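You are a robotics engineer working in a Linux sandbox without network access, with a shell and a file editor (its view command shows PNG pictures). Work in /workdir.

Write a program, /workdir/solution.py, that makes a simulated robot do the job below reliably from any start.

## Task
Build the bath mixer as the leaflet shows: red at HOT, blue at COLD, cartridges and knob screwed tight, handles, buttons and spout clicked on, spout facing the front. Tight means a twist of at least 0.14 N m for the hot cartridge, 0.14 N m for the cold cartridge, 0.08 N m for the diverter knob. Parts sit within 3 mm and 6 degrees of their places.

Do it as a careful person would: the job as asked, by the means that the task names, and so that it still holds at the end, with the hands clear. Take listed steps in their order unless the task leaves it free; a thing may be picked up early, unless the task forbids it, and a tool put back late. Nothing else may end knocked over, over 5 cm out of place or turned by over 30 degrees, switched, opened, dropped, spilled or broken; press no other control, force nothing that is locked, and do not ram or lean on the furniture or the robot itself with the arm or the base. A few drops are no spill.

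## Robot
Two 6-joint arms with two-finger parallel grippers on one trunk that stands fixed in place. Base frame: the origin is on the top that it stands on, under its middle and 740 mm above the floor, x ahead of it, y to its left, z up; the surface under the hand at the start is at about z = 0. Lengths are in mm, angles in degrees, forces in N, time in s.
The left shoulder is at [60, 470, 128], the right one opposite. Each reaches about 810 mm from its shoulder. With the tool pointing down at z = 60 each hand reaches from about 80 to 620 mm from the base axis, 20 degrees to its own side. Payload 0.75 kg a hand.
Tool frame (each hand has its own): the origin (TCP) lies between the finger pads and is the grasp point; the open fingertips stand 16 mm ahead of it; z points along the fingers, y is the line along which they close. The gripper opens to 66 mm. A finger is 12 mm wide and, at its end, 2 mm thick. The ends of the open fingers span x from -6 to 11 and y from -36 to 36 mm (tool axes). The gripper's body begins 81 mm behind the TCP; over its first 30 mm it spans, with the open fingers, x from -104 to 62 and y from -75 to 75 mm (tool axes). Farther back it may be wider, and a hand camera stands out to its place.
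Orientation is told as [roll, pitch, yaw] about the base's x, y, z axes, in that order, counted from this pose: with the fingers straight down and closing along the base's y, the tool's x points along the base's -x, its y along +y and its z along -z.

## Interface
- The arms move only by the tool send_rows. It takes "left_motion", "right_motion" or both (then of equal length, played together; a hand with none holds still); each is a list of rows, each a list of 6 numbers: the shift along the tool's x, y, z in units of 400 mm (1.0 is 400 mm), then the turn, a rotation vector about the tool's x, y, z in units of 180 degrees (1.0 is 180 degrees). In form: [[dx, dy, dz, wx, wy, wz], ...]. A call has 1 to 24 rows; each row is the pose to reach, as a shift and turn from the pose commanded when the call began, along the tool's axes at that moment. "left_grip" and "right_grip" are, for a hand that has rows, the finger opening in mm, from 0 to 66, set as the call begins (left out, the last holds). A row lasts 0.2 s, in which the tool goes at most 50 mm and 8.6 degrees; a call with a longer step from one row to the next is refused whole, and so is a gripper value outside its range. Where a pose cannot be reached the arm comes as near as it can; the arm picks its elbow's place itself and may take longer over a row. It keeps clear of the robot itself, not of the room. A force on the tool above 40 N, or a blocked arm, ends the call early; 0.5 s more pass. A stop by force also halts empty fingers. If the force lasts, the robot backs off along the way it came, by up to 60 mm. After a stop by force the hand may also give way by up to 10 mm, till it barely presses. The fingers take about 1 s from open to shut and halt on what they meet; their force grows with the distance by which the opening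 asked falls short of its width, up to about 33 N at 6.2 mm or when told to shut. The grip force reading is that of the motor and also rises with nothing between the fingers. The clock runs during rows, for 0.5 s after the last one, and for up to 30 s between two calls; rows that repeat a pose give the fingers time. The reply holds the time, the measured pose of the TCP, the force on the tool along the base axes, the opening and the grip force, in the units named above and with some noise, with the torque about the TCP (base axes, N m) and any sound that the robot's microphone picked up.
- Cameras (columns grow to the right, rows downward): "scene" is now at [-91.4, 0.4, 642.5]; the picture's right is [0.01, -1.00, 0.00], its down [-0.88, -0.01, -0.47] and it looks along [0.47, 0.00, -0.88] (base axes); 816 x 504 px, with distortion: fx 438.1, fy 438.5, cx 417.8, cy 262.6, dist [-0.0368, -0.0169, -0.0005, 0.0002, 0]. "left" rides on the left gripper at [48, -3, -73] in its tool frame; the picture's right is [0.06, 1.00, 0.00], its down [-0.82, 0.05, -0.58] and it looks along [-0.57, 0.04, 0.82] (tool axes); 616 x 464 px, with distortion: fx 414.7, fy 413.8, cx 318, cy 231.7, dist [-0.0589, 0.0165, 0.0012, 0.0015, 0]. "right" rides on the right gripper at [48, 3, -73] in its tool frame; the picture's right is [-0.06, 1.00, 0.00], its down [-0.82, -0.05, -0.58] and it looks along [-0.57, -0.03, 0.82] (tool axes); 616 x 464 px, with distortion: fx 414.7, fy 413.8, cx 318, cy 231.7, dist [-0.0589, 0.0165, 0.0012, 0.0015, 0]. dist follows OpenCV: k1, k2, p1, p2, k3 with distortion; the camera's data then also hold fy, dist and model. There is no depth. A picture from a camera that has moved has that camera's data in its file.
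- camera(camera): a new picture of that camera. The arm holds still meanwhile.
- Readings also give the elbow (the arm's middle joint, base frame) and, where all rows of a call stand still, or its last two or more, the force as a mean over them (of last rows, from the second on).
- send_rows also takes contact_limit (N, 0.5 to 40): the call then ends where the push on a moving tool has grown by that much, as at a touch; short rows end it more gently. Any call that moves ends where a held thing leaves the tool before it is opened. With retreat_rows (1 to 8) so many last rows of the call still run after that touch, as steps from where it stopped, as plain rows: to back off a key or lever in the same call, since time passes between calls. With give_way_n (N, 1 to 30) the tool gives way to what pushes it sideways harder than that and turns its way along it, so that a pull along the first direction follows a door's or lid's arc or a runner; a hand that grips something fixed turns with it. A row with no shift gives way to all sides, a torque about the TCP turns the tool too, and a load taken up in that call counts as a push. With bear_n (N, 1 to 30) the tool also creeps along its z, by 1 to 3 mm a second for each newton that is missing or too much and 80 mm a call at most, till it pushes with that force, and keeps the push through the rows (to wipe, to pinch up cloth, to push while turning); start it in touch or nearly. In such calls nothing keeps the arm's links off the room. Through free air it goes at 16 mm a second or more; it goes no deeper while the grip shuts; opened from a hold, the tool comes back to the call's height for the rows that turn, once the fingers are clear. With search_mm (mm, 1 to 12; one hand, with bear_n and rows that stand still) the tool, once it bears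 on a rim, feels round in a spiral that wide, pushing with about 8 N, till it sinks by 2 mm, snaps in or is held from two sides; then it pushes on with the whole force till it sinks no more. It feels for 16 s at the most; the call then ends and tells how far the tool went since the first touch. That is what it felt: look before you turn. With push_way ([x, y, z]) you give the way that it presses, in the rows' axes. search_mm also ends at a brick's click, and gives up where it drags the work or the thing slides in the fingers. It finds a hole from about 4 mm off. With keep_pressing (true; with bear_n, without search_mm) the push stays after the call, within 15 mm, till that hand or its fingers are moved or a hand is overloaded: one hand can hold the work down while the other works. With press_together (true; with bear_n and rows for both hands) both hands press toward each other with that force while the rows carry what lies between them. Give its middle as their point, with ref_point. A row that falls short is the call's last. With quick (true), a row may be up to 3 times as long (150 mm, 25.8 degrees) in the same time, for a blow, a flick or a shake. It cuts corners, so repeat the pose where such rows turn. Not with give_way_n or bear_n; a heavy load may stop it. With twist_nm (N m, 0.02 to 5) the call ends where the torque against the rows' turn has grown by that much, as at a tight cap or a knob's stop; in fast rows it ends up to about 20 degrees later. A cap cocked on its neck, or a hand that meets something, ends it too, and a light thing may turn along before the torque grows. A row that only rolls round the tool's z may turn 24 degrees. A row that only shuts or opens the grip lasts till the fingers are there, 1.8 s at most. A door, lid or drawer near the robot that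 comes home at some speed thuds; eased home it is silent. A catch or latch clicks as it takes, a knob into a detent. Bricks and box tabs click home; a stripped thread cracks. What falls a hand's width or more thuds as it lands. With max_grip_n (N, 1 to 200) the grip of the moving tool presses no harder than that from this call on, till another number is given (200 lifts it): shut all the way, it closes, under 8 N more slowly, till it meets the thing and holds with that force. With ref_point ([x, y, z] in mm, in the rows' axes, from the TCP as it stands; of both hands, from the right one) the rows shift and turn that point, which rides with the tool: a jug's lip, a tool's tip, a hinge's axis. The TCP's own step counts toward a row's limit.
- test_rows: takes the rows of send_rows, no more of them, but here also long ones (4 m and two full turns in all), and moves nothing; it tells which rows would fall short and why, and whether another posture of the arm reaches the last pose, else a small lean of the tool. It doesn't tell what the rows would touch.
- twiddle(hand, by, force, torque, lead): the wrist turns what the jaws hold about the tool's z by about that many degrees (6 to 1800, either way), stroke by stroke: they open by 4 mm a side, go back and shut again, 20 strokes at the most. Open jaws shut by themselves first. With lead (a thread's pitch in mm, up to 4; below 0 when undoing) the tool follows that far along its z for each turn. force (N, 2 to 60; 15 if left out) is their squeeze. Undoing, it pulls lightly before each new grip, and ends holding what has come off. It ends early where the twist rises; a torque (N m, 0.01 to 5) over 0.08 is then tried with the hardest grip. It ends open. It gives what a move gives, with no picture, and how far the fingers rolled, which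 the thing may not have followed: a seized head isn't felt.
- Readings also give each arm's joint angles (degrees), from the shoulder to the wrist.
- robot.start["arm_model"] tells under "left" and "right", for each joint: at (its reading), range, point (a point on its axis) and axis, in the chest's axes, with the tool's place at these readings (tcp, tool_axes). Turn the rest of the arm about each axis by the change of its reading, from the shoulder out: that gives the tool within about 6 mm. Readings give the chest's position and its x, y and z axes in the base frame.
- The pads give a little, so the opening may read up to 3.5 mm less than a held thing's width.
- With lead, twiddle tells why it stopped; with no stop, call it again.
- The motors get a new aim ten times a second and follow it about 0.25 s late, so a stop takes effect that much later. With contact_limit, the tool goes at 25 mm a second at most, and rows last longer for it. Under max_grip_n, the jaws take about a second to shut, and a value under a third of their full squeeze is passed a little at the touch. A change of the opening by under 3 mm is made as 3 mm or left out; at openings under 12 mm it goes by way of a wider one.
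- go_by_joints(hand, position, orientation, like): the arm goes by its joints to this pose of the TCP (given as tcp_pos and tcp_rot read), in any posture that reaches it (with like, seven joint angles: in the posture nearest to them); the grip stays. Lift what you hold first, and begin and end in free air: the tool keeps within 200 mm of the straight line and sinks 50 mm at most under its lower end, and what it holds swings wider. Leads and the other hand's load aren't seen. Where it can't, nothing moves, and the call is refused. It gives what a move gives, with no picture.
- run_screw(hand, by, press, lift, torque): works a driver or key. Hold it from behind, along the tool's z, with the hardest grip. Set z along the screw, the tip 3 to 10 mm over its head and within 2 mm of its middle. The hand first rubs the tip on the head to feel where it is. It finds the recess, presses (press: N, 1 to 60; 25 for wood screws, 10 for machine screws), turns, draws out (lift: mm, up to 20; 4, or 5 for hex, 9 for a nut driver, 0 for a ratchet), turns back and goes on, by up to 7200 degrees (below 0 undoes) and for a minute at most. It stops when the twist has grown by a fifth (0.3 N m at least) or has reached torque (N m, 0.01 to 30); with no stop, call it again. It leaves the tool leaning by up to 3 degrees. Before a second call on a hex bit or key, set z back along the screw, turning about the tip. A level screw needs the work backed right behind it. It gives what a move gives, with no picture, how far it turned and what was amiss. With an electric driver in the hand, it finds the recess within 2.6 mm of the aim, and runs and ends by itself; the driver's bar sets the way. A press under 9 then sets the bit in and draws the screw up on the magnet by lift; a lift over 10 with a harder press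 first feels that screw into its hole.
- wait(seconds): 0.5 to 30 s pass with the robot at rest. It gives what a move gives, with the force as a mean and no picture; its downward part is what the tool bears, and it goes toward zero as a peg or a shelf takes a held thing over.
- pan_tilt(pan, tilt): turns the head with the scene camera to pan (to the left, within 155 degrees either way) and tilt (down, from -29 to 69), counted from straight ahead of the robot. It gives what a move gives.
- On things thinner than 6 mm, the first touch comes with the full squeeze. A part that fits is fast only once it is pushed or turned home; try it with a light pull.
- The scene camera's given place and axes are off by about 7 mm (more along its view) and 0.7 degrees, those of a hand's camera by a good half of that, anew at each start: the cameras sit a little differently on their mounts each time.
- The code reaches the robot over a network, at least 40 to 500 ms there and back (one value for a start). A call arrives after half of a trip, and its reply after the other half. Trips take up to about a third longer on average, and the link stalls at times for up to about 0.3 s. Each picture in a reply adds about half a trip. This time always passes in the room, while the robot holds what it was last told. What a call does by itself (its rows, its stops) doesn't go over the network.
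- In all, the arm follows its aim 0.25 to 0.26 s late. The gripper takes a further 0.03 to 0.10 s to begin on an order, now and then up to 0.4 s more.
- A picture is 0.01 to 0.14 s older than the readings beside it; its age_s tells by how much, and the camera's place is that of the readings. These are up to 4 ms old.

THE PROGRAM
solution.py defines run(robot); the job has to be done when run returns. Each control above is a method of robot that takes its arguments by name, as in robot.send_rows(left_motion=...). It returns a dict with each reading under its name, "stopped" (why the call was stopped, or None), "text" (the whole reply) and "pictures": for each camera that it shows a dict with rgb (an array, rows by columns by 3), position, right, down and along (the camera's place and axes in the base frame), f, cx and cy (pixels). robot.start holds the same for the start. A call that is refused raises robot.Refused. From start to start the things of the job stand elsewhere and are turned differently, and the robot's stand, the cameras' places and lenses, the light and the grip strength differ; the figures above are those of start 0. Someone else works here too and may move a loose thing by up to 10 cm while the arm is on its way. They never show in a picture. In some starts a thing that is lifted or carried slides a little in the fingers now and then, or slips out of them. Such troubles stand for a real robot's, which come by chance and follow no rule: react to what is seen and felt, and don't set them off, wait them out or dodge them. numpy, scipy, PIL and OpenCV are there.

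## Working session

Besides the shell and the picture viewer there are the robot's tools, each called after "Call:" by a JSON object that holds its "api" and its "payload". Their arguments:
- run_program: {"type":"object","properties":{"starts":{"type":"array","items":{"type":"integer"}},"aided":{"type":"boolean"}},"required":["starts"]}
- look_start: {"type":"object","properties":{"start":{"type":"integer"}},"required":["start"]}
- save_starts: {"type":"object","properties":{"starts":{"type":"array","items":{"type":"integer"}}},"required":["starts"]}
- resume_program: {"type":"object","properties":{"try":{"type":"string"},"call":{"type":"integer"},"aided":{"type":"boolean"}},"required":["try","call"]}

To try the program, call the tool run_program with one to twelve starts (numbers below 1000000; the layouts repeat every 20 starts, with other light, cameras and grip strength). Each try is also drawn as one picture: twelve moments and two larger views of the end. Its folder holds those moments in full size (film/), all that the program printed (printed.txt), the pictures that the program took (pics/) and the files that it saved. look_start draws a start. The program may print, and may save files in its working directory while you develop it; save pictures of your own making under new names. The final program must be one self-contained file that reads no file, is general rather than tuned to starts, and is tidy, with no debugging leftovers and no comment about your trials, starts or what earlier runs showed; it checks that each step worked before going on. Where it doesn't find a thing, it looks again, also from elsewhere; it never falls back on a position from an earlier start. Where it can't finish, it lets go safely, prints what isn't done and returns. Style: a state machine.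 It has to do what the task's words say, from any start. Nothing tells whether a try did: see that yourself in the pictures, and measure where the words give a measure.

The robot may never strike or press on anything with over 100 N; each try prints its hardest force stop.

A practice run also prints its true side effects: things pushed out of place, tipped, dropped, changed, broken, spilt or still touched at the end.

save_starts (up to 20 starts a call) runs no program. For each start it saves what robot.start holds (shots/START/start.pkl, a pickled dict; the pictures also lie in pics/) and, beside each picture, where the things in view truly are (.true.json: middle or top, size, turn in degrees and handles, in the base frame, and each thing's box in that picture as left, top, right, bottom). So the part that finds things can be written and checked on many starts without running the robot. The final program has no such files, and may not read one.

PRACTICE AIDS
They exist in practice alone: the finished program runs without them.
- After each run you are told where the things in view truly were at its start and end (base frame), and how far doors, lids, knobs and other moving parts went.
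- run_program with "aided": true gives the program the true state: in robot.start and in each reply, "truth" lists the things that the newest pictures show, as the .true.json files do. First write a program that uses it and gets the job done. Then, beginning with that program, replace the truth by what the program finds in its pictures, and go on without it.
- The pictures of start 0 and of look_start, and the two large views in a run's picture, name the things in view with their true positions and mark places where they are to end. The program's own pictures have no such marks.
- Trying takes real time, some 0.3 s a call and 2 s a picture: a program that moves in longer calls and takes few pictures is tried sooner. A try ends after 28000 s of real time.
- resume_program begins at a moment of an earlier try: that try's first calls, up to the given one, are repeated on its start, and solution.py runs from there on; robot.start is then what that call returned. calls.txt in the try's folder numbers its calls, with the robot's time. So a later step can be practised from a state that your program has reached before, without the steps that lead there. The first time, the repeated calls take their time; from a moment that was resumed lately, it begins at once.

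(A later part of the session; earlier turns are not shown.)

```bash
cd /workdir/dev; cat src/55_steps* src/60_planning*
```

```text
# ---------------------------------------------------------------- the steps of the leaflet

@dataclass(eq=False)
class Step:
    """One part to mount. The heights are those of the part's foot."""
    name: str
    shape: Shape
    at: tuple               # its axis in the body's frame
    over: float             # the highest thing that it has to pass over
    entry: float            # here it meets its hole or its stem
    rest: float             # this far the hand lowers it without force
    home: float             # here it ends
    colour: int = 0
    twist: float = 0.0      # screwed this tight, in N m; well over what is asked, as the reading is rough
    pitch: float = 0.0      # of its thread
    clicks: bool = False


def pair(shape, *heights, marked=False, **fastening):
    return [Step(f"{port} {shape.name}", shape, PORTS[port], *heights, colour * marked, **fastening)
            for port, colour in (("hot", RED), ("cold", BLUE))]


LEAFLET = (pair(SEAT, 78, 78, 72.5, 53)
           + pair(CARTRIDGE, 78, 78, 72, 66, marked=True, twist=0.25, pitch=2)
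           + pair(SHROUD, 124, 99, 79, 78)
           + [Step("diverter knob", KNOB, DIVERTER, 83, 83, 75.5, 69.5, twist=0.13, pitch=1)]
           + pair(HANDLE, 124, 124, 110, 108.3, marked=True, clicks=True)
           + pair(BUTTON, 135.5, 135.5, 130, 128.5, marked=True, clicks=True)
           + [Step("collar", COLLAR, PORTS["hub"], 78, 78, 78, 78),
              Step("spout", SPOUT, PORTS["hub"], 89, 89, 68.5, 66, clicks=True)])

# A spout that lies on its side is first stood up in its block; this step is in the block's frame.
NESTING = Step("spout into its block", SPOUT, tuple(SPOUT_NEST.p[:2]), 27, 27, 6, 5)
# ---------------------------------------------------------------- planning

PAD_MIDDLE = 12.0       # the jaws bear on a part this far ahead of the TCP
RELAY_COST = 14.0       # setting a part down on the way is worth this much awkwardness


def grasp(shape, yaw, lean):
    """The tool's pose in a part's frame; it leans about the line along which the jaws close."""
    axes = rotation(yaw * Z) @ DOWN @ rotation(lean * Y)
    return Pose((shape.tips + TIPS - PAD_MIDDLE) * Z, axes) @ Pose([-shape.seat, 0, -PAD_MIDDLE])


def grasp_yaws(thing):
    shape = thing.shape
    if thing.pose.tilt > 20 and thing.pose.tilt < 160:
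        level = heading(np.cross(Z, thing.pose.R.T @ Z)) - 90
        return [level, level + 180]
    if shape is SPOUT:
        return [shape.jaws + offset for offset in (0, -9, 9)]
    return shape.jaws + np.arange(0, 360, shape.period or 15)


def opening(shape):
    return min(shape.width + 20, OPEN)


def backed_off(arm, thing, tool):
    """The tool drawn back till the fingertips are clear of the thing, leaning as the arm's reach demands."""
    local = tool.inv()(thing.pose(thing.shape.hull))
    between = local[np.abs(local[:, 0]) < 30, 2]
    back = max(TIPS - between.min(initial=TIPS) + HOVER, 0)
    tool = tool @ Pose(-back * Z)
    axis = unit(np.cross(Z, arm.chain.shoulder - tool.p))
    leaning = (tool.turned(rotation(lean * axis), tool(TIPS * Z)) for lean in np.arange(0, back / 6, 1.5))
    return next((pose for pose in leaning if arm.reaches(pose)), tool)


def aloft(arm, pose, level, radius=1e3):
    """The pose raised to that level and drawn toward the shoulder till it is within reach and radius."""
    pose = pose.shifted(max(level - pose.p[2], 0) * Z)
    inward = (arm.chain.shoulder - pose.p) * [1, 1, 0]
    for drawn in np.arange(max(norm(inward) - radius, 0), max(norm(inward) - 200, 1), 8):
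        if arm.reaches(pose.shifted(unit(inward) * drawn)):
            return pose.shifted(unit(inward) * drawn)
    return pose


def overlook(arm, thing, grip):
    """An upright pose that has the whole thing in the camera's view: turned like that grip, or else outward."""
    axes, points = (thing.pose @ grip).R, thing.pose(thing.shape.hull)
    level = points[:, 2].max() + 60 + thing.shape.span / 3
    outward = rotation(heading(thing.middle - arm.chain.shoulder) * Z) @ DOWN
    for axes in (turn_onto(axes[:, 2], -Z) @ axes, outward):
        overhang = max(((points - thing.middle) @ axes[:, 0]).max() - 25, 0)
        pose = Pose(thing.middle * [1, 1, 0] + overhang * axes[:, 0] + level * Z, axes)
        if arm.reaches(pose):
            break
    return aloft(arm, pose, level)


def awkwardness(arm, poses, gap, solids):
    """How near the arm comes to its limits and to other things at these poses; inf if too near."""
    joints = np.array([arm.joints(pose) for pose in poses])
    if not all(arm.allows(q) for q in joints) or abs(joints[0, 5]) > 163:
        return np.inf
    room = np.min([arm.room(q, gap, solids) for q in joints[:2]], axis=0)
    if room.min() < 0.5:
        return np.inf
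    crowding = np.maximum(12 - room[1:], 0)
    return (0.1 * (crowding ** 2).max() + np.abs(joints[0, 5]) / 70 + max(40 - joints[:, 2].min(), 0) / 3
            + max(joints[:, 2].max() - 148, 0) / 2 + max(joints[:, 4].max() - 110, 0) / 3)


@dataclass
class Plan:
    """How to move a thing: grip is the tool in its frame, target its pose when it is down."""
    arm: Arm
    thing: Thing
    grip: Pose
    target: Pose
    cost: float
    step: Step = None       # none if it only goes to another place on the table


def cheapest(plans):
    return min((plan for plan in plans if plan and plan.cost < np.inf), key=lambda plan: plan.cost, default=None)


class Planner:
    """Chooses the arm, the grip and the way for moving one thing."""

    def __init__(self, table, arms):
        self.table, self.arms = table, arms

    def lift(self, thing):
        """How far a thing has to go straight up before it is free."""
        plumb = thing.middle * [1, 1, 0] + np.arange(0, 160, 2)[:, None] * Z
        under = np.min([solid.distance(plumb) for solid in self.table.solids(thing)], axis=0) < 2
        return max(plumb[under, 2].max() - thing.pose(thing.shape.hull)[:, 2].min(), 0) + 12

    def pick_cost(self, arm, thing, grip):
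        tool = thing.pose @ grip
        poses = [tool, backed_off(arm, thing, tool), tool.shifted(28 * Z)]
        return awkwardness(arm, poses, opening(thing.shape), self.table.solids(thing) + thing.solids)

    def put_cost(self, arm, thing, grip, target, rise):
        tool, there = target.shifted(1.5 * Z) @ grip, Thing(thing.shape, target)
        poses = [tool, backed_off(arm, there, tool), tool.shifted(rise * Z)]
        return awkwardness(arm, poses, thing.shape.width + 14, self.table.solids(thing))

    def best_pick(self, arm, thing, lean):
        grips = [grasp(thing.shape, yaw, lean) for yaw in grasp_yaws(thing)]
        return min(((self.pick_cost(arm, thing, grip), grip) for grip in grips), key=lambda pair: pair[0])

    def fitting(self, arm, thing, grip, step, cost=0.0):
        """The best of the equal ways in which a part in this grip can go onto the body."""
        plans = []
        for yaw in np.arange(0, 360, thing.shape.period if step.clicks and thing.shape.period else 20):
            target = self.table.body @ Pose.upright([*step.at, step.rest], yaw)
            put = self.put_cost(arm, thing, grip, target, step.over + HOVER - step.rest)
            # The camera, which looks along the tool's -x, is best turned to the middle of the body.
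            put += 2 + 2 * (target @ grip).R[:, 0] @ unit((self.table.body([*PORTS["hub"], step.rest]) - target.p))
            if step.twist:
                put += max(arm.joints(target @ grip)[5] + 20, 0) / 40
            plans.append(Plan(arm, thing, grip, target, cost + put, step))
        return cheapest(plans)

    def finishes(self, step, thing, picked):
        """The best plan to mount a part, either picked where it is or as if it stood at hand."""
        shape, best = thing.shape, None
        for lean in sorted(range(-16, 17, 2), key=abs):
            price = abs(lean) * (2.0 if step.twist or shape is HANDLE else 0.7)
            for arm in self.arms:
                pick, grip = self.best_pick(arm, thing, lean) if picked else (0, grasp(shape, shape.jaws, lean))
                if price + pick < (best.cost if best else np.inf):
                    best = cheapest([best, self.fitting(arm, thing, grip, step, price + pick)])
        return best

    def mounting(self, step, thing):
        """The plan that brings a part onto the body or, failing that, to a better place."""
        finish = self.finishes(step, thing, False)
        direct = self.finishes(step, thing, True) if thing.pose.tilt < 10 else None
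        patience = np.inf if thing.shape is SPOUT else RELAY_COST * (1 + 2 * thing.moves)
        if not finish or direct and direct.cost < finish.cost + patience:
            return direct
        tilt = 0 if thing.pose.tilt < 20 else thing.pose.tilt
        for lean in sorted(np.arange(-100, 101, 5), key=lambda lean: abs(abs(lean) - tilt / 2))[:15]:
            picks = [(arm, *self.best_pick(arm, thing, lean)) for arm in self.arms]
            relay = cheapest(self.relay(arm, thing, grip, finish, cost) for arm, cost, grip in picks if cost < np.inf)
            if relay:
                return relay
        return direct

    def relay(self, arm, thing, grip, finish=None, cost=0.0):
        """Stands a part in this grip where the arm of the finishing plan can take it."""
        if thing.shape is SPOUT:
            return self.nesting(arm, thing, grip, cost)
        spots = [spot for spot in self.free_spots(thing, finish.target.p * [1, 1, 0] if finish else thing.pose.p)
                 if all(norm((spot - a.chain.shoulder)[:2]) < 545 for a in (arm, finish.arm if finish else arm))]
        best = None
        for rank, spot in enumerate(spots[:12]):
            price = cost + rank / 2 + (self.handiness(finish, spot) if finish else 0)
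            targets = [Pose.upright(spot, yaw) for yaw in np.arange(0, 360, 30) if price < np.inf]
            plans = [Plan(arm, thing, grip, at, price + self.put_cost(arm, thing, grip, at, 20)) for at in targets]
            best = cheapest([best] + plans)
            if best and best.cost < cost + 10:
                break
        return best

    def nesting(self, arm, thing, grip, cost):
        """Stands the spout in its block, if possible with its outlet on the post."""
        plans = []
        for block in self.table.all_of(SPOUT_BLOCK):
            others = self.table.solids(block)[1:] if thing in self.table.carried else self.table.assembly()
            for yaw in np.arange(-180, 180, 15):
                target = block.pose @ Pose.upright([*NESTING.at, NESTING.rest], yaw)
                if gaps(target(SPOUT.hull), others).min() > 15:
                    put = self.put_cost(arm, thing, grip, target, NESTING.over + HOVER) + 8 * (yaw != 0)
                    plans.append(Plan(arm, thing, grip, target, cost + put, NESTING))
        return cheapest(plans)

    def free_spots(self, thing, near):
        """Places on the table with room for a thing and a hand, those on its way first."""
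        spots = np.mgrid[110:520:20, -400:401:20, 10:11].reshape(3, -1).T.astype(float)
        room = np.min([solid.distance(spots) for solid in self.table.solids(thing)[1:]], axis=0) - thing.shape.radius
        spots, room = spots[room > 22] * [1, 1, 0], room[room > 22]
        way = np.linalg.norm(spots - thing.pose.p, axis=1) / 2 + np.linalg.norm(spots - near, axis=1)
        return spots[np.argsort(way + 4 * np.maximum(50 - room, 0))]

    def handiness(self, finish, spot):
        """What it would cost to pick the thing from that spot for the finishing plan."""
        thing, before, costs = finish.thing, finish.thing.pose, []
        for yaw in np.arange(0, 360, 30):
            thing.pose = Pose.upright(spot, yaw)
            costs.append(self.pick_cost(finish.arm, thing, finish.grip))
        thing.pose = before
        return min(costs)


def route(arm, goal, solids, load=None):
    """Legs of joint paths to the goal: up, across and down, as low as is safe. None if there is no way."""
    start, ends = arm.tool, [arm.q, arm.joints(goal)]
    end_room = [arm.room(q, arm.gap, solids, load).min() for q in ends]
    best = np.inf, None
    for level, radius in [(level, 1e3) for level in (0, 100, 135, 170, 205, 240)] + [(240, 380), (280, 280)]:
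        up, over = aloft(arm, start, level, radius), aloft(arm, goal, level, radius)
        first, last = arm.joints(up), arm.joints(over)
        count = int(np.max(np.abs(last - first) * np.maximum(LEVER, 2)) / 26) + 1
        legs = [arm.straight(start, up), list(np.linspace(first, last, count + 1)[1:]), arm.straight(over, goal)]
        path = [q for leg in legs for q in leg]
        if not np.all((np.array(path) > JOINT_LOW - 4) & (np.array(path) < JOINT_HIGH + 2)):
            continue
        shortfall = 0.0
        for q in path:
            room = arm.room(q, arm.gap, solids, load).min()
            wanted = min([26] + [ease + 0.3 * norm((q - end) * LEVER) for ease, end in zip(end_room, ends)])
            shortfall += max(wanted - room, 0) ** 2 if room > min(2, *end_room) - 1 else np.inf
        if shortfall + level / 10 < best[0]:
            moving = [norm(up.p - start.p) > 3, True, norm(over.p - goal.p) > 3]
            best = shortfall + level / 10, [leg for leg, moves in zip(legs, moving) if moves]
        if shortfall < 4:
            break
    return best[1]
```

```bash
cd /workdir/dev; sed -n 1,330p src/70_job*
```

```text
# ---------------------------------------------------------------- the job

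class State(Enum):
    SURVEY = auto()         # find the body and the leaflet with the head camera
    CALIBRATE = auto()      # learn each arm's errors from pictures of the body
    SEARCH = auto()         # find the loose things with the head camera
    SCOUT = auto()          # look for a missing part with the hand cameras
    CHOOSE = auto()         # take the next step of the leaflet, a part and a plan for it
    APPROACH = auto()       # go over the part and find it with the hand camera
    GRASP = auto()
    CARRY = auto()
    SET_DOWN = auto()       # stand it on the table for the other arm or another grip
    NEST = auto()           # stand the spout in its block
    INSERT = auto()
    SCREW = auto()
    TIGHTEN = auto()
    PRESS = auto()          # press it home in the grip
    PUSH = auto()           # press it home with the fingertips
    RELEASE = auto()
    CHECK = auto()          # see that the part is home
    FINISH = auto()
    END = auto()


class Trouble(Exception):
    """Something did not work; the state tells where to go on."""

    def __init__(self, what, state):
        super().__init__(what)
        self.state = state


HEAD_VIEWS = ((0, 58), (25, 55), (-25, 55), (0, 45), (55, 62), (-55, 62), (0, 69))
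MOST_TROUBLES = 20          # in one step
RUN_GRIP = 15               # N; in a quick stroke the jaws slip on a part before its thread can come to harm
TIGHT_GRIP = 24             # N
MOST_PUSH = 32              # N
PROBES = np.array([[0, 0, 0], [2.5, 0, 0], [-2.5, 0, 0], [0, 2.2, 0], [0, -2.2, 0], [4.5, 0, 0], [-4.5, 0, 0]])


class Job:
    def __init__(self, robot):
        self.robot = robot
        self.arms = [Arm(robot, "left"), Arm(robot, "right")]
        self.table = Table([arm.chain.shoulder for arm in self.arms])
        self.planner = Planner(self.table, self.arms)
        self.steps = LEAFLET
        self.plan = None
        self.held = None            # the pose of the thing in the hand, in the tool's frame
        self.fast = False           # this step's part is screwed tight or has clicked
        self.placed = False         # it has been let go on the body and is not checked yet
        self.seat = 0.0             # the height at which the part that is being screwed in should get tight
        self.frictions = []         # the twists of its free strokes
        self.parked = set()
        self.troubles = 0
        self.misses = 0             # how often this step's part has not gone in

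    def run(self, state=State.SURVEY):
        while state is not State.END:
            #D state = dev_state(self, state)
            try:
                state = getattr(self, state.name.lower())()
            except (Trouble, self.robot.Refused) as trouble:
                print(f"{self.step.name if self.step else 'end'}: {trouble}")
                self.troubles += 1
                state = getattr(trouble, "state", State.SEARCH)
                if self.troubles > MOST_TROUBLES:
                    state = State.FINISH if self.troubles < MOST_TROUBLES + 4 else State.END
        undone = [step.name for step in self.steps if step not in self.table.mounted]
        print("Not done: " + ", ".join(undone) if undone else "The mixer is built.")

    @property
    def step(self):
        return next((step for step in self.steps if step not in self.table.mounted), None)

    @property
    def arm(self):
        return self.plan.arm

    @property
    def thing(self):
        return self.plan.thing

    def candidates(self):
        """The loose parts that may do for this step, the likeliest first."""
        step = self.step
        side = self.table.body.R[:, 1] * np.sign(step.at[1])
        things = [thing for thing in self.table.all_of(step.shape) if thing.colour != -step.colour or not step.colour]
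        return sorted(things, key=lambda thing: (-abs(thing.colour), -thing.moves, -thing.redness * step.colour,
                                                 -thing.pose.p @ side))

    # ---- getting about

    def travel(self, arm, goal):
        """Takes an arm to a pose, after the other one has made way."""
        for other in self.arms:
            if other is not arm:
                self.park(other)
        self.parked.discard(arm)
        self.go(arm, goal)

    def go(self, arm, goal):
        carrying = self.held is not None and arm is self.arm
        load = self.held(self.thing.shape.hull) if carrying else None
        solids = self.table.solids() + [solid for other in self.arms if other is not arm for solid in other.solids()]
        legs = route(arm, goal, solids, load)
        if legs is None:
            arm.move(aloft(arm, arm.tool, min(arm.tool.p[2] + 40, 260)))
            raise Trouble("no free way for the arm", State.SEARCH)
        for leg in legs:
            if not arm.follow(leg, 32 if carrying else 44):
                stop = arm.reply["stopped"]
                #D dev_reply(arm)
                self.feel_held()
                raise Trouble(f"the arm was {stop}", State.SEARCH)

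    def park(self, arm):
        if arm not in self.parked:
            side = np.sign(arm.chain.shoulder[1])
            self.go(arm, Pose(arm.chain.shoulder + [110, 190 * side, 110], rotation(60 * side * Z) @ DOWN))
            self.parked.add(arm)

    # ---- looking

    def head_views(self):
        """Pictures of the head camera from one direction after another, set right by the body in them."""
        for arm in self.arms:
            self.park(arm)
        for pan, tilt in HEAD_VIEWS:
            self.robot.pan_tilt(pan=pan, tilt=tilt)
            view = View(self.robot.camera(camera="scene")["pictures"]["scene"])
            view.screens = [solid for arm in self.arms for solid in arm.solids()]
            fit = find_body(view, self.table.assembly_outline)
            #D dev('head', fit.pose.p, fit.pose.yaw, fit.support, fit.count)
            if fit.support > 0.4:
                moved = norm((fit.pose.p - self.table.body.p)[:2]) > 14
                if moved or abs(wrap(fit.pose.yaw - self.table.body.yaw)) > 3:
                    self.table.body = Pose.upright(fit.pose.p * [1, 1, 0], fit.pose.yaw)
                view.pose = view.pose.shifted(self.table.body.p - fit.pose.p)
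                yield view

    def sight_body(self, view):
        """The body as a hand's picture shows it, level, and true at the place of this step."""
        body, outline = self.table.body, self.table.assembly_outline
        at = np.array([*self.step.at, self.step.entry])
        for doubt in (1, 3):
            fit = fit_body(view, outline, body, doubt, view.screens)
            fit = refine(view, outline, fit.pose, 3 * doubt, 0.3 * doubt, view.screens, (2,), body)
            #D dev('body', fit.pose(at) - body(at), wrap(fit.pose.yaw - body.yaw), fit.support, fit.count)
            if fit.support > 0.38 and fit.count > 40:
                seen = Pose.upright(fit.pose(at), fit.pose.yaw) @ Pose(-at)
                self.table.body = Pose(seen.p * [1, 1, 0], seen.R)
                return seen
        self.arm.move(self.arm.tool.shifted(self.clearance() * Z), 10)
        raise Trouble("the body is not where it was", State.SEARCH)

    def clearance(self):
        """How far the hand has to go up for its part to be clear of the place of this step."""
        return 0 if self.held is None else max(self.plan.step.over + HOVER - (self.arm.tool @ self.held).p[2], 0)

    def sight_held(self, margin=0.1):
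        """Measures how the thing lies in the hand. Gives the picture."""
        arm, shape = self.arm, self.thing.shape
        self.feel_held()
        view = arm.look()
        pose, view.pose = view.pose, arm.camera(arm.errors)
        screens = [solid.at(arm.tool.inv()) for solid in self.table.assembly()[1:] + [
            block.solids[0] for block in self.table.all_of(*NESTS)] if solid.distance(view.eye[None])[0] > 0]
        kept = judged(view, shape, refine(view, shape.outline, self.held, 0.3, 0.3, screens, (2,)))
        searches = (((-3, 0, 3), (-5, 0, 5), 6), ((-8, -4, 0, 4, 8), range(-24, 25, 8), 10))
        for slides, pitches, reach in (((0,), (0,), 4),) if shape is SPOUT else searches:
            guesses = [self.held.turned(rotation(pitch * Y), PAD_MIDDLE * Z).shifted(slide * Z)
                       for slide in slides for pitch in pitches]
            slack = ((2, 1, 2), (0.5, 1, 1)) if shape is SPOUT else ((3, 1, 4), (1, 3, 3))
            seen = fit_thing(view, shape, guesses, reach, screens, *slack, level=False, keep=6)
            #D dev('held', seen.pose.p - self.held.p, rotation_vector(seen.pose.R @ self.held.R.T), seen.support, kept.support, seen.score, seen.redness, arm.gap)
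            if seen.evidence > max(0.4, kept.evidence + margin):
                self.held, kept = seen.pose, seen
            if kept.support > 0.55:
                break
            margin = 0.15
        self.thing.note_colour(kept.redness)
        view.pose, view.screens = pose, shape.at(arm.tool @ self.held)
        return view

    def sight_target(self):
        """Looks at the held part and at its place. Gives the tool's pose that sets it there."""
        plan = self.plan
        yaw = plan.target.yaw - self.table.body.yaw
        body = self.sight_body(self.sight_held())
        plan.target = body @ Pose.upright([*plan.step.at, plan.step.rest], yaw)
        return plan.target @ self.held.inv()

    def inspect(self):
        """Looks at the part on the body, if need be from three sides. Gives the body, the part's home and the part."""
        arm, step, thing = self.arm, self.step, self.thing
        for turn in (0, 65, -65):
            over = backed_off(arm, thing, (thing.pose @ self.plan.grip).turned(rotation(turn * Z), thing.pose.p))
            if norm(over.p - arm.tool.p) > 20 or norm(rotation_vector(over.R @ arm.tool.R.T)) > 15:
                if turn and not arm.reaches(over):
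                    continue
                self.travel(arm, over)
            view = arm.look()
            view.screens = thing.solids
            body = self.sight_body(view)
            home = Pose.upright(body([*step.at, step.home]), thing.pose.yaw)
            seen = sight_on_body(view, step, home, self.table.assembly())
            if seen:
                break
        return body, home, seen

    # ---- handling

    def feel_held(self):
        """Raises a trouble if the thing has left the hand."""
        if self.held is None:
            return
        if self.arm.reply["stopped"]:
            self.arm.pause()
        if self.arm.gap < self.thing.shape.width - 7:
            over_place = self.plan.step is self.step and norm((self.arm.tool.p - self.plan.target.p)[:2]) < 20
            self.held, self.table.carried, self.table.spilt = None, [], True
            raise Trouble("the part slipped out of the hand", State.RELEASE if over_place else State.SEARCH)

    def take(self, thing, grip):
        """Goes down on a thing that the hand stands over, and grips it."""
        arm, tool = self.arm, thing.pose @ grip
        arm.settle(backed_off(arm, thing, tool), 2, 6, 2)
        arm.move(tool @ Pose(-4 * Z), 12)
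        arm.settle(tool)
        #D dev('at grasp', (tool.inv() @ arm.tool).p)
        miss = norm(arm.tool.p - tool.p)
        if miss < 5:
            arm.shut()
        elif self.troubles > 1:
            arm.barred.append(arm.joints(tool))
        #D dev('grip', arm.gap, arm.reply[arm.side + '_gripper_force'])
        if miss >= 5 or not -6 < arm.gap - thing.shape.width < 5:
            gap = arm.gap
            self.let_go(thing.pose)
            raise Trouble(f"no grip: the hand was {miss:.0f} mm off, the jaws {gap:.0f} mm apart", State.CHOOSE)
        self.held = arm.tool.inv() @ thing.pose
        self.held.p[1] = grip.inv().p[1]
        self.table.drop(thing)
        self.table.carried = [thing]

    def let_go(self, pose):
        """Leaves the thing at that pose and draws the hand back."""
        arm, thing = self.arm, self.thing
        arm.relax()
        arm.open(thing.shape.width + 14)
        thing.pose, self.held, self.table.carried = pose, None, []
        if thing not in self.table.loose:
            self.table.loose.append(thing)
        arm.move(backed_off(arm, thing, arm.tool), 12)

    def lower(self, tool, touch, most=9.0):
        """Lines the tool up over a pose and lowers it there; at the height touch the part may meet something."""
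        self.arm.line_up(tool, touch)
        self.arm.lower(tool, touch, most)
        self.feel_held()

    def press_down(self):
        """Pushes ever harder, till the part clicks or the push is as hard as it may be."""
        arm, axis = self.arm, self.arm.tool
        for push in range(8, 50, 4):
            if self.clicked() or arm.push > (MOST_PUSH if self.step.clicks else 12) or not arm.bear(axis, 1.5, push):
                break
            #D dev('press', push, arm.tool.p - (self.plan.target @ self.plan.grip).p, arm.reply[arm.side + '_wrist_force'], arm.gap, arm.sounds)
        self.fast = self.clicked()

    def clicked(self):
        return self.step.clicks and self.arm.sounds.rfind("snap") > self.arm.sounds.rfind("pop")

    def turn(self, angle, **options):
        """Rolls the hand and lets the target sink along the thread. Tells whether nothing stopped it."""
        arm, target, before = self.arm, self.plan.target, self.arm.q[5]
        free = arm.roll(angle, **options)
        sunk = (arm.q[5] - before) / 360 * self.step.pitch
        self.plan.target = target.shifted(-min(sunk, max(target.p[2] - self.seat, 0)) * Z)
        self.feel_held()
        return free

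    def regrip(self, force):
        """Opens, rolls back to other flats of the part that is being screwed in, and grips again."""
        arm, period, tool = self.arm, self.step.shape.period, self.plan.target @ self.plan.grip
        roll = arm.q[5] - period * ((arm.q[5] + 165) // period)
        arm.open(self.step.shape.width + 13)
        arm.roll(roll - arm.q[5])
        axis = tool(PAD_MIDDLE * Z)
        tool = arm.actual(np.r_[arm.joints(tool)[:5], roll])
        arm.settle(tool.shifted(axis - tool(PAD_MIDDLE * Z)), 1.2, 2.0, 4)
        arm.shut(force)

    # ---- the states

    def survey(self):
        for view in self.head_views():
            leaflet = find_leaflet(view)
            self.table.leaflet = leaflet_solids(leaflet) if leaflet else []
            return State.CALIBRATE
        raise Trouble("the mixer body is not in sight", State.SURVEY)

    def calibrate(self):
        body = self.table.body
        for arm in self.arms:
            arm.sightings = []
            out = (body.p - arm.chain.shoulder) * [1, 1, 0]
            radius = min(norm(out) - 70, 460)
            for back, height, turn, doubt in ((0, 200, 0, 5), (120, 170, 15, 2)):
                place = arm.chain.shoulder * [1, 1, 0] + unit(out) * (radius - back) + height * Z
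                self.travel(arm, Pose(place, rotation((heading(out) + turn) * Z) @ DOWN))
                fit = fit_body(arm.look(), self.table.assembly_outline, body, doubt)
                #D dev('calibrate', fit.pose.p - body.p, fit.support, fit.count)
                if fit.support < 0.45:
                    raise Trouble("the hand camera does not find the body", State.SURVEY)
                arm.calibrate(fit, body)
        return State.SEARCH

    def search(self):
        if not all(arm.sightings for arm in self.arms):
            return State.SURVEY
        for count, view in enumerate(self.head_views()):
            self.table.confirm(view)
            self.table.survey(view)
            #D dev_table(self)
            enough = self.held is not None or self.placed or self.candidates()
            if enough and (count >= 2 or not any(self.table.missing(shape) for shape in STOCK)):
                break
        self.feel_held()
```

```bash
cd /workdir/dev; sed -n 331,600p src/70_job*
```

```text
        return State.CHOOSE if self.held is not None or self.placed or self.candidates() else State.SCOUT

    def scout(self):
        self.table.refuted = []
        for arm in self.arms:
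            out = heading(self.table.body.p - arm.chain.shoulder)
            inward = -np.sign(arm.chain.shoulder[1])
            for turn, radius in ((0, 440), (22, 330), (-22, 440), (-48, 340), (0, 220)):
                bearing = rotation((out + turn * inward) * Z)
                self.travel(arm, Pose(arm.chain.shoulder * [1, 1, 0] + bearing @ [radius, 0, 210], bearing @ DOWN))
                self.table.survey(arm.look(), [self.step.shape])
                #D dev_table(self)
                if self.candidates():
                    return State.CHOOSE
        self.table.spilt = True
        self.troubles += 3
        raise Trouble("the part is not in sight", State.SEARCH)

    def choose(self):
        step = self.step
        if step is None:
            return State.FINISH
        if self.placed:
            return State.CHECK
        if self.held is not None:
            self.plan_for_held()
            return State.CARRY
        if not self.candidates():
            return State.SEARCH
        self.plan_for(self.candidates()[0])
        return State.APPROACH

    def plan_for(self, thing):
        while plan := self.planner.mounting(self.step, thing):
            tool = thing.pose @ plan.grip
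            if plan.arm.clears_body(tool) and plan.arm.clears_body(backed_off(plan.arm, thing, tool)):
                self.plan = plan
                #D dev_plan(self)
                return
        self.forget(thing)
        raise Trouble("no hand can take the part", State.SEARCH)

    def plan_for_held(self):
        arm, thing, step, grip = self.arm, self.thing, self.step, self.held.inv()
        wanted = thing.colour != -step.colour or not step.colour
        plan = self.planner.fitting(arm, thing, grip, step) if wanted and thing.pose.tilt < 20 else None
        plan = plan or self.planner.relay(arm, thing, grip, self.planner.finishes(step, thing, False))
        if plan is None:
            raise Trouble("no place for the part in the hand", State.SEARCH)
        self.plan = plan
        #D dev_plan(self)

    def forget(self, thing):
        self.table.drop(thing)
        self.table.refuted.append(thing)

    def approach(self):
        arm, thing = self.arm, self.thing
        self.travel(arm, overlook(arm, thing, self.plan.grip))
        arm.open(opening(thing.shape))
        view = arm.look()
        if not self.table.update(view, thing, 22):
            self.table.drop(thing)
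            self.table.survey(view, [thing.shape])
            self.table.refuted.append(thing)
            #D dev_table(self)
            raise Trouble("the part is not as it was seen",
                          State.SEARCH if self.table.missing(thing.shape) else State.CHOOSE)
        if thing not in self.candidates()[:1]:
            return State.CHOOSE
        self.plan_for(thing)
        return State.GRASP if self.arm is arm else State.APPROACH

    def grasp(self):
        arm, thing, grip = self.arm, self.thing, self.plan.grip
        self.travel(arm, backed_off(arm, thing, thing.pose @ grip))
        if not self.table.update(arm.look(), thing, 6):
            raise Trouble("the part is not under the hand", State.APPROACH)
        if thing not in self.candidates():
            return State.CHOOSE
        lift = self.planner.lift(thing)
        self.take(thing, grip)
        arm.move(arm.tool.shifted(lift * Z), 12)
        self.sight_held(-0.05)
        return State.CARRY

    def carry(self):
        slid = self.plan.grip @ self.held
        if (norm(slid.p) > 3.5 or norm(rotation_vector(slid.R)) > 5
                or self.plan.step is self.step and self.thing.colour == -self.step.colour != 0):
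            self.plan_for_held()
        arm, plan = self.arm, self.plan
        step = plan.step
        height = step.over - step.rest + HOVER if step else self.planner.lift(Thing(self.thing.shape, plan.target)) + 7
        self.travel(arm, aloft(arm, plan.target.shifted(height * Z) @ self.held.inv(), 0))
        return State.NEST if step is NESTING else State.INSERT if step else State.SET_DOWN

    def set_down(self):
        target = self.plan.target
        self.sight_held()
        self.lower(target.shifted(-1.5 * Z) @ self.held.inv(), 1.5)
        self.thing.moves += 1
        self.let_go(Pose((self.arm.tool @ self.held).p * [1, 1, 0] + target.p * Z, target.R))
        return State.CHOOSE if self.troubles <= MOST_TROUBLES else State.FINISH

    def nest(self):
        arm, block = self.arm, self.table.all_of(SPOUT_BLOCK)[0]
        depth, yaw = NESTING.entry - NESTING.rest, self.plan.target.yaw - block.pose.yaw
        # Past the hole, the camera sees it between the fingers.
        arm.move(aloft(arm, arm.tool.shifted(10 * Z + 26 * unit(arm.tool.R[:, 0] * [1, 1, 0])), 0), 12)
        if not self.table.update(self.sight_held(), block, 15, 0.3):
            raise Trouble("the block is not where it was", State.SEARCH)
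        target = block.pose @ Pose.upright([*NESTING.at, NESTING.rest], yaw)
        tool = target @ self.held.inv()
        above = tool.shifted((depth + HOVER) * Z)
        arm.settle(above, 1.5, 4, 2)
        self.lower(tool, depth)
        if arm.height(tool) > 8:
            arm.seek(tool)
        if arm.height(tool) > 8:
            arm.relax()
            arm.move(above, 10)
            raise Trouble("the spout does not go into its block", State.NEST)
        self.let_go(target.shifted((NESTING.home - NESTING.rest) * Z))
        return State.CHOOSE

    def insert(self):
        arm, step = self.arm, self.plan.step
        depth, self.fast, arm.sounds = step.entry - step.rest, False, ""
        # Feeling round would tip the long spout in the jaws, so it is set down lightly at one place after another.
        probing = step.shape is SPOUT
        for _ in range(3):
            tool = self.sight_target()
            above = tool.shifted((step.over + HOVER - step.rest) * Z)
            if norm((above.p - arm.tool.p)[:2]) < 4 and norm(rotation_vector(above.R @ arm.tool.R.T)) < 3:
                break
            if not arm.reaches(above) or not arm.reaches(tool):
                raise Trouble("the place is out of reach in this grip", State.CHOOSE)
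            arm.settle(above, 1.5, 4, 2)
        if probing:
            tool = tool.shifted(self.plan.target.R @ PROBES[self.misses % len(PROBES)])
        self.lower(tool, depth, 4.5 if probing else 9)
        for last in (probing, True):
            tool = self.sight_target()
            short = arm.height(tool)
            #D dev('inserted', arm.tool.p - tool.p, arm.sounds)
            if short < 2.6 or self.clicked() or last and short < depth - 8:
                break
            if last:
                self.misses += 1
                arm.relax()
                arm.move(arm.tool.shifted(self.clearance() * Z), 10)
                raise Trouble(f"the part stopped {short:.0f} mm short", State.INSERT)
            arm.seek(tool)
        self.seat = self.plan.target.p[2] - (step.rest - step.home)
        return State.SCREW if step.twist else State.PRESS if step.clicks else State.RELEASE

    def screw(self):
        """Runs the part down its thread in long strokes, to a little short of its seat."""
        arm, step = self.arm, self.step
        self.frictions = []
        arm.bear(arm.tool, 1, 2)
        arm.shut(RUN_GRIP)
        while (left := (self.plan.target.p[2] - self.seat) / step.pitch * 360 - 30) > 5:
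            free = self.turn(min(left, 140 - arm.aim[5]), twist_nm=0.12)
            #D dev('stroke', left, arm.twist, arm.tool.p - (self.plan.target @ self.plan.grip).p, arm.gap, arm.reply['stopped'] and 'stopped')
            if not free:
                break
            self.frictions.append(arm.twist)
            if arm.aim[5] > 139:
                self.regrip(RUN_GRIP)
        return State.TIGHTEN

    def tighten(self):
        """Turns on in small steps till the twist, less the wrist's own friction, has twice been what is wanted."""
        arm, step = self.arm, self.step
        wanted = step.twist + float(np.clip(np.median(self.frictions or [0.05]), 0.02, 0.08))
        self.regrip(TIGHT_GRIP)
        gap, twists = arm.gap, [0.0]
        while len(twists) < 160 and not self.fast:
            if arm.aim[5] > 160 or abs(arm.gap - gap) > 1.5:
                self.regrip(TIGHT_GRIP)
                gap = arm.gap
            self.turn(5 if twists[-1] < 0.6 * wanted else 2.5 if twists[-1] < wanted else 1)
            twists.append(arm.twist)
            #D dev('tighten', arm.q[5], arm.twist, wanted, arm.gap, arm.sounds)
            self.fast = twists[-1] > wanted and twists[-2] > wanted - 0.03
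        return State.RELEASE

    def press(self):
        self.press_down()
        return State.RELEASE

    def push(self):
        arm, thing = self.arm, self.thing
        gap, height = thing.shape.crown
        arm.open(gap)
        self.lower(thing.pose.shifted((height - thing.shape.tips) * Z) @ self.plan.grip, 0)
        self.press_down()
        return State.RELEASE

    def release(self):
        self.let_go(self.plan.target)
        self.placed = True
        return State.CHECK

    def check(self):
        arm, step, thing, shape = self.arm, self.step, self.thing, self.step.shape
        body, home, seen = self.inspect()
        self.placed = False
        if step.clicks:
            self.fast = self.fast and self.clicked()
        if seen is None and self.fast:
            seen = Thing(shape, home)
        #D dev('check', seen and seen.pose.p - home.p, seen and wrap(seen.pose.yaw - body.yaw, shape.period or 1), seen and seen.support, seen and seen.score, seen and seen.redness, self.fast)
        if seen is None:
            self.table.drop(thing)
            self.table.spilt = True
            raise Trouble("the part is not on the body", State.SEARCH)
        thing.pose = self.plan.target = seen.pose
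        thing.moves += 1
        aside, high = norm((seen.pose.p - home.p)[:2]), seen.pose.p[2] - home.p[2]
        askew = abs(wrap(seen.pose.yaw - body.yaw, shape.period)) if step.clicks and shape.period else 0
        if aside > 2.6 or askew > 5 or high > max(step.entry - step.home - 2, 3):
            raise Trouble(f"the part is {aside:.0f} mm aside, {high:.0f} mm high, {askew:.0f} degrees askew",
                          State.CHOOSE)
        if step.twist and (high > 3 or not self.fast):
            self.take(thing, self.plan.grip)
            self.fast, self.seat = False, home.p[2] + 2
            raise Trouble("the part is not screwed home", State.SCREW)
        if not self.fast and (step.clicks or high > 2.6):
            raise Trouble("the part is not pressed home", State.PUSH if shape.crown else State.CHOOSE)
        self.table.drop(thing)
        self.table.mounted[step] = Thing(shape, Pose.upright([*step.at, step.home], seen.pose.yaw - body.yaw))
        self.troubles = self.misses = 0
        print(f"{step.name}: mounted")
        return State.CHOOSE

    def finish(self):
        if self.held is not None:
            self.arm.move(self.arm.tool.shifted(self.planner.lift(self.thing) * Z), 10)
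            self.plan = Plan(self.arm, self.thing, self.held.inv(), self.thing.pose, 0)     # back where it was
            return State.CARRY
        for arm in self.arms:
            self.park(arm)
        return State.END


def sight_on_body(view, step, home, screens):
    """The part of a step where it has been let go, at its home or above it; None if it is not there."""
    rises = np.arange(0, step.entry - step.home + 3, 3)
    if step.shape is SEAT:
        # A seat at home is too deep to be seen well, but it blackens the bore and leaves the rim bright.
        top = Pose.upright(home((PORT_TOP - step.home) * Z), heading(home.p - view.eye))
        far_rim = top(corners(24, 13.5, 0, -60)[:9])
        if np.sum(view.match("black", far_rim)) < 2.5:
            return Thing(SEAT, home) if np.sum(view.match("black", top(corners(12, 6, -2)))) > 9 else None
        rises = rises[rises > 14]
    reach, shift = (6, (4, 4, 1)) if step.shape in (COLLAR, SEAT) else (2, (0.7, 0.7, 4))
    turns = wrap(np.arange(0, step.shape.period, 10), step.shape.period) if step.twist else [0]
    guesses = [home @ Pose.upright(rise * Z, turn) for rise in rises for turn in turns]
    seen = fit_thing(view, step.shape, guesses, reach, screens, shift, keep=5)
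    return seen if seen.support > 0.4 else None


def run(robot):
    Job(robot).run()
```

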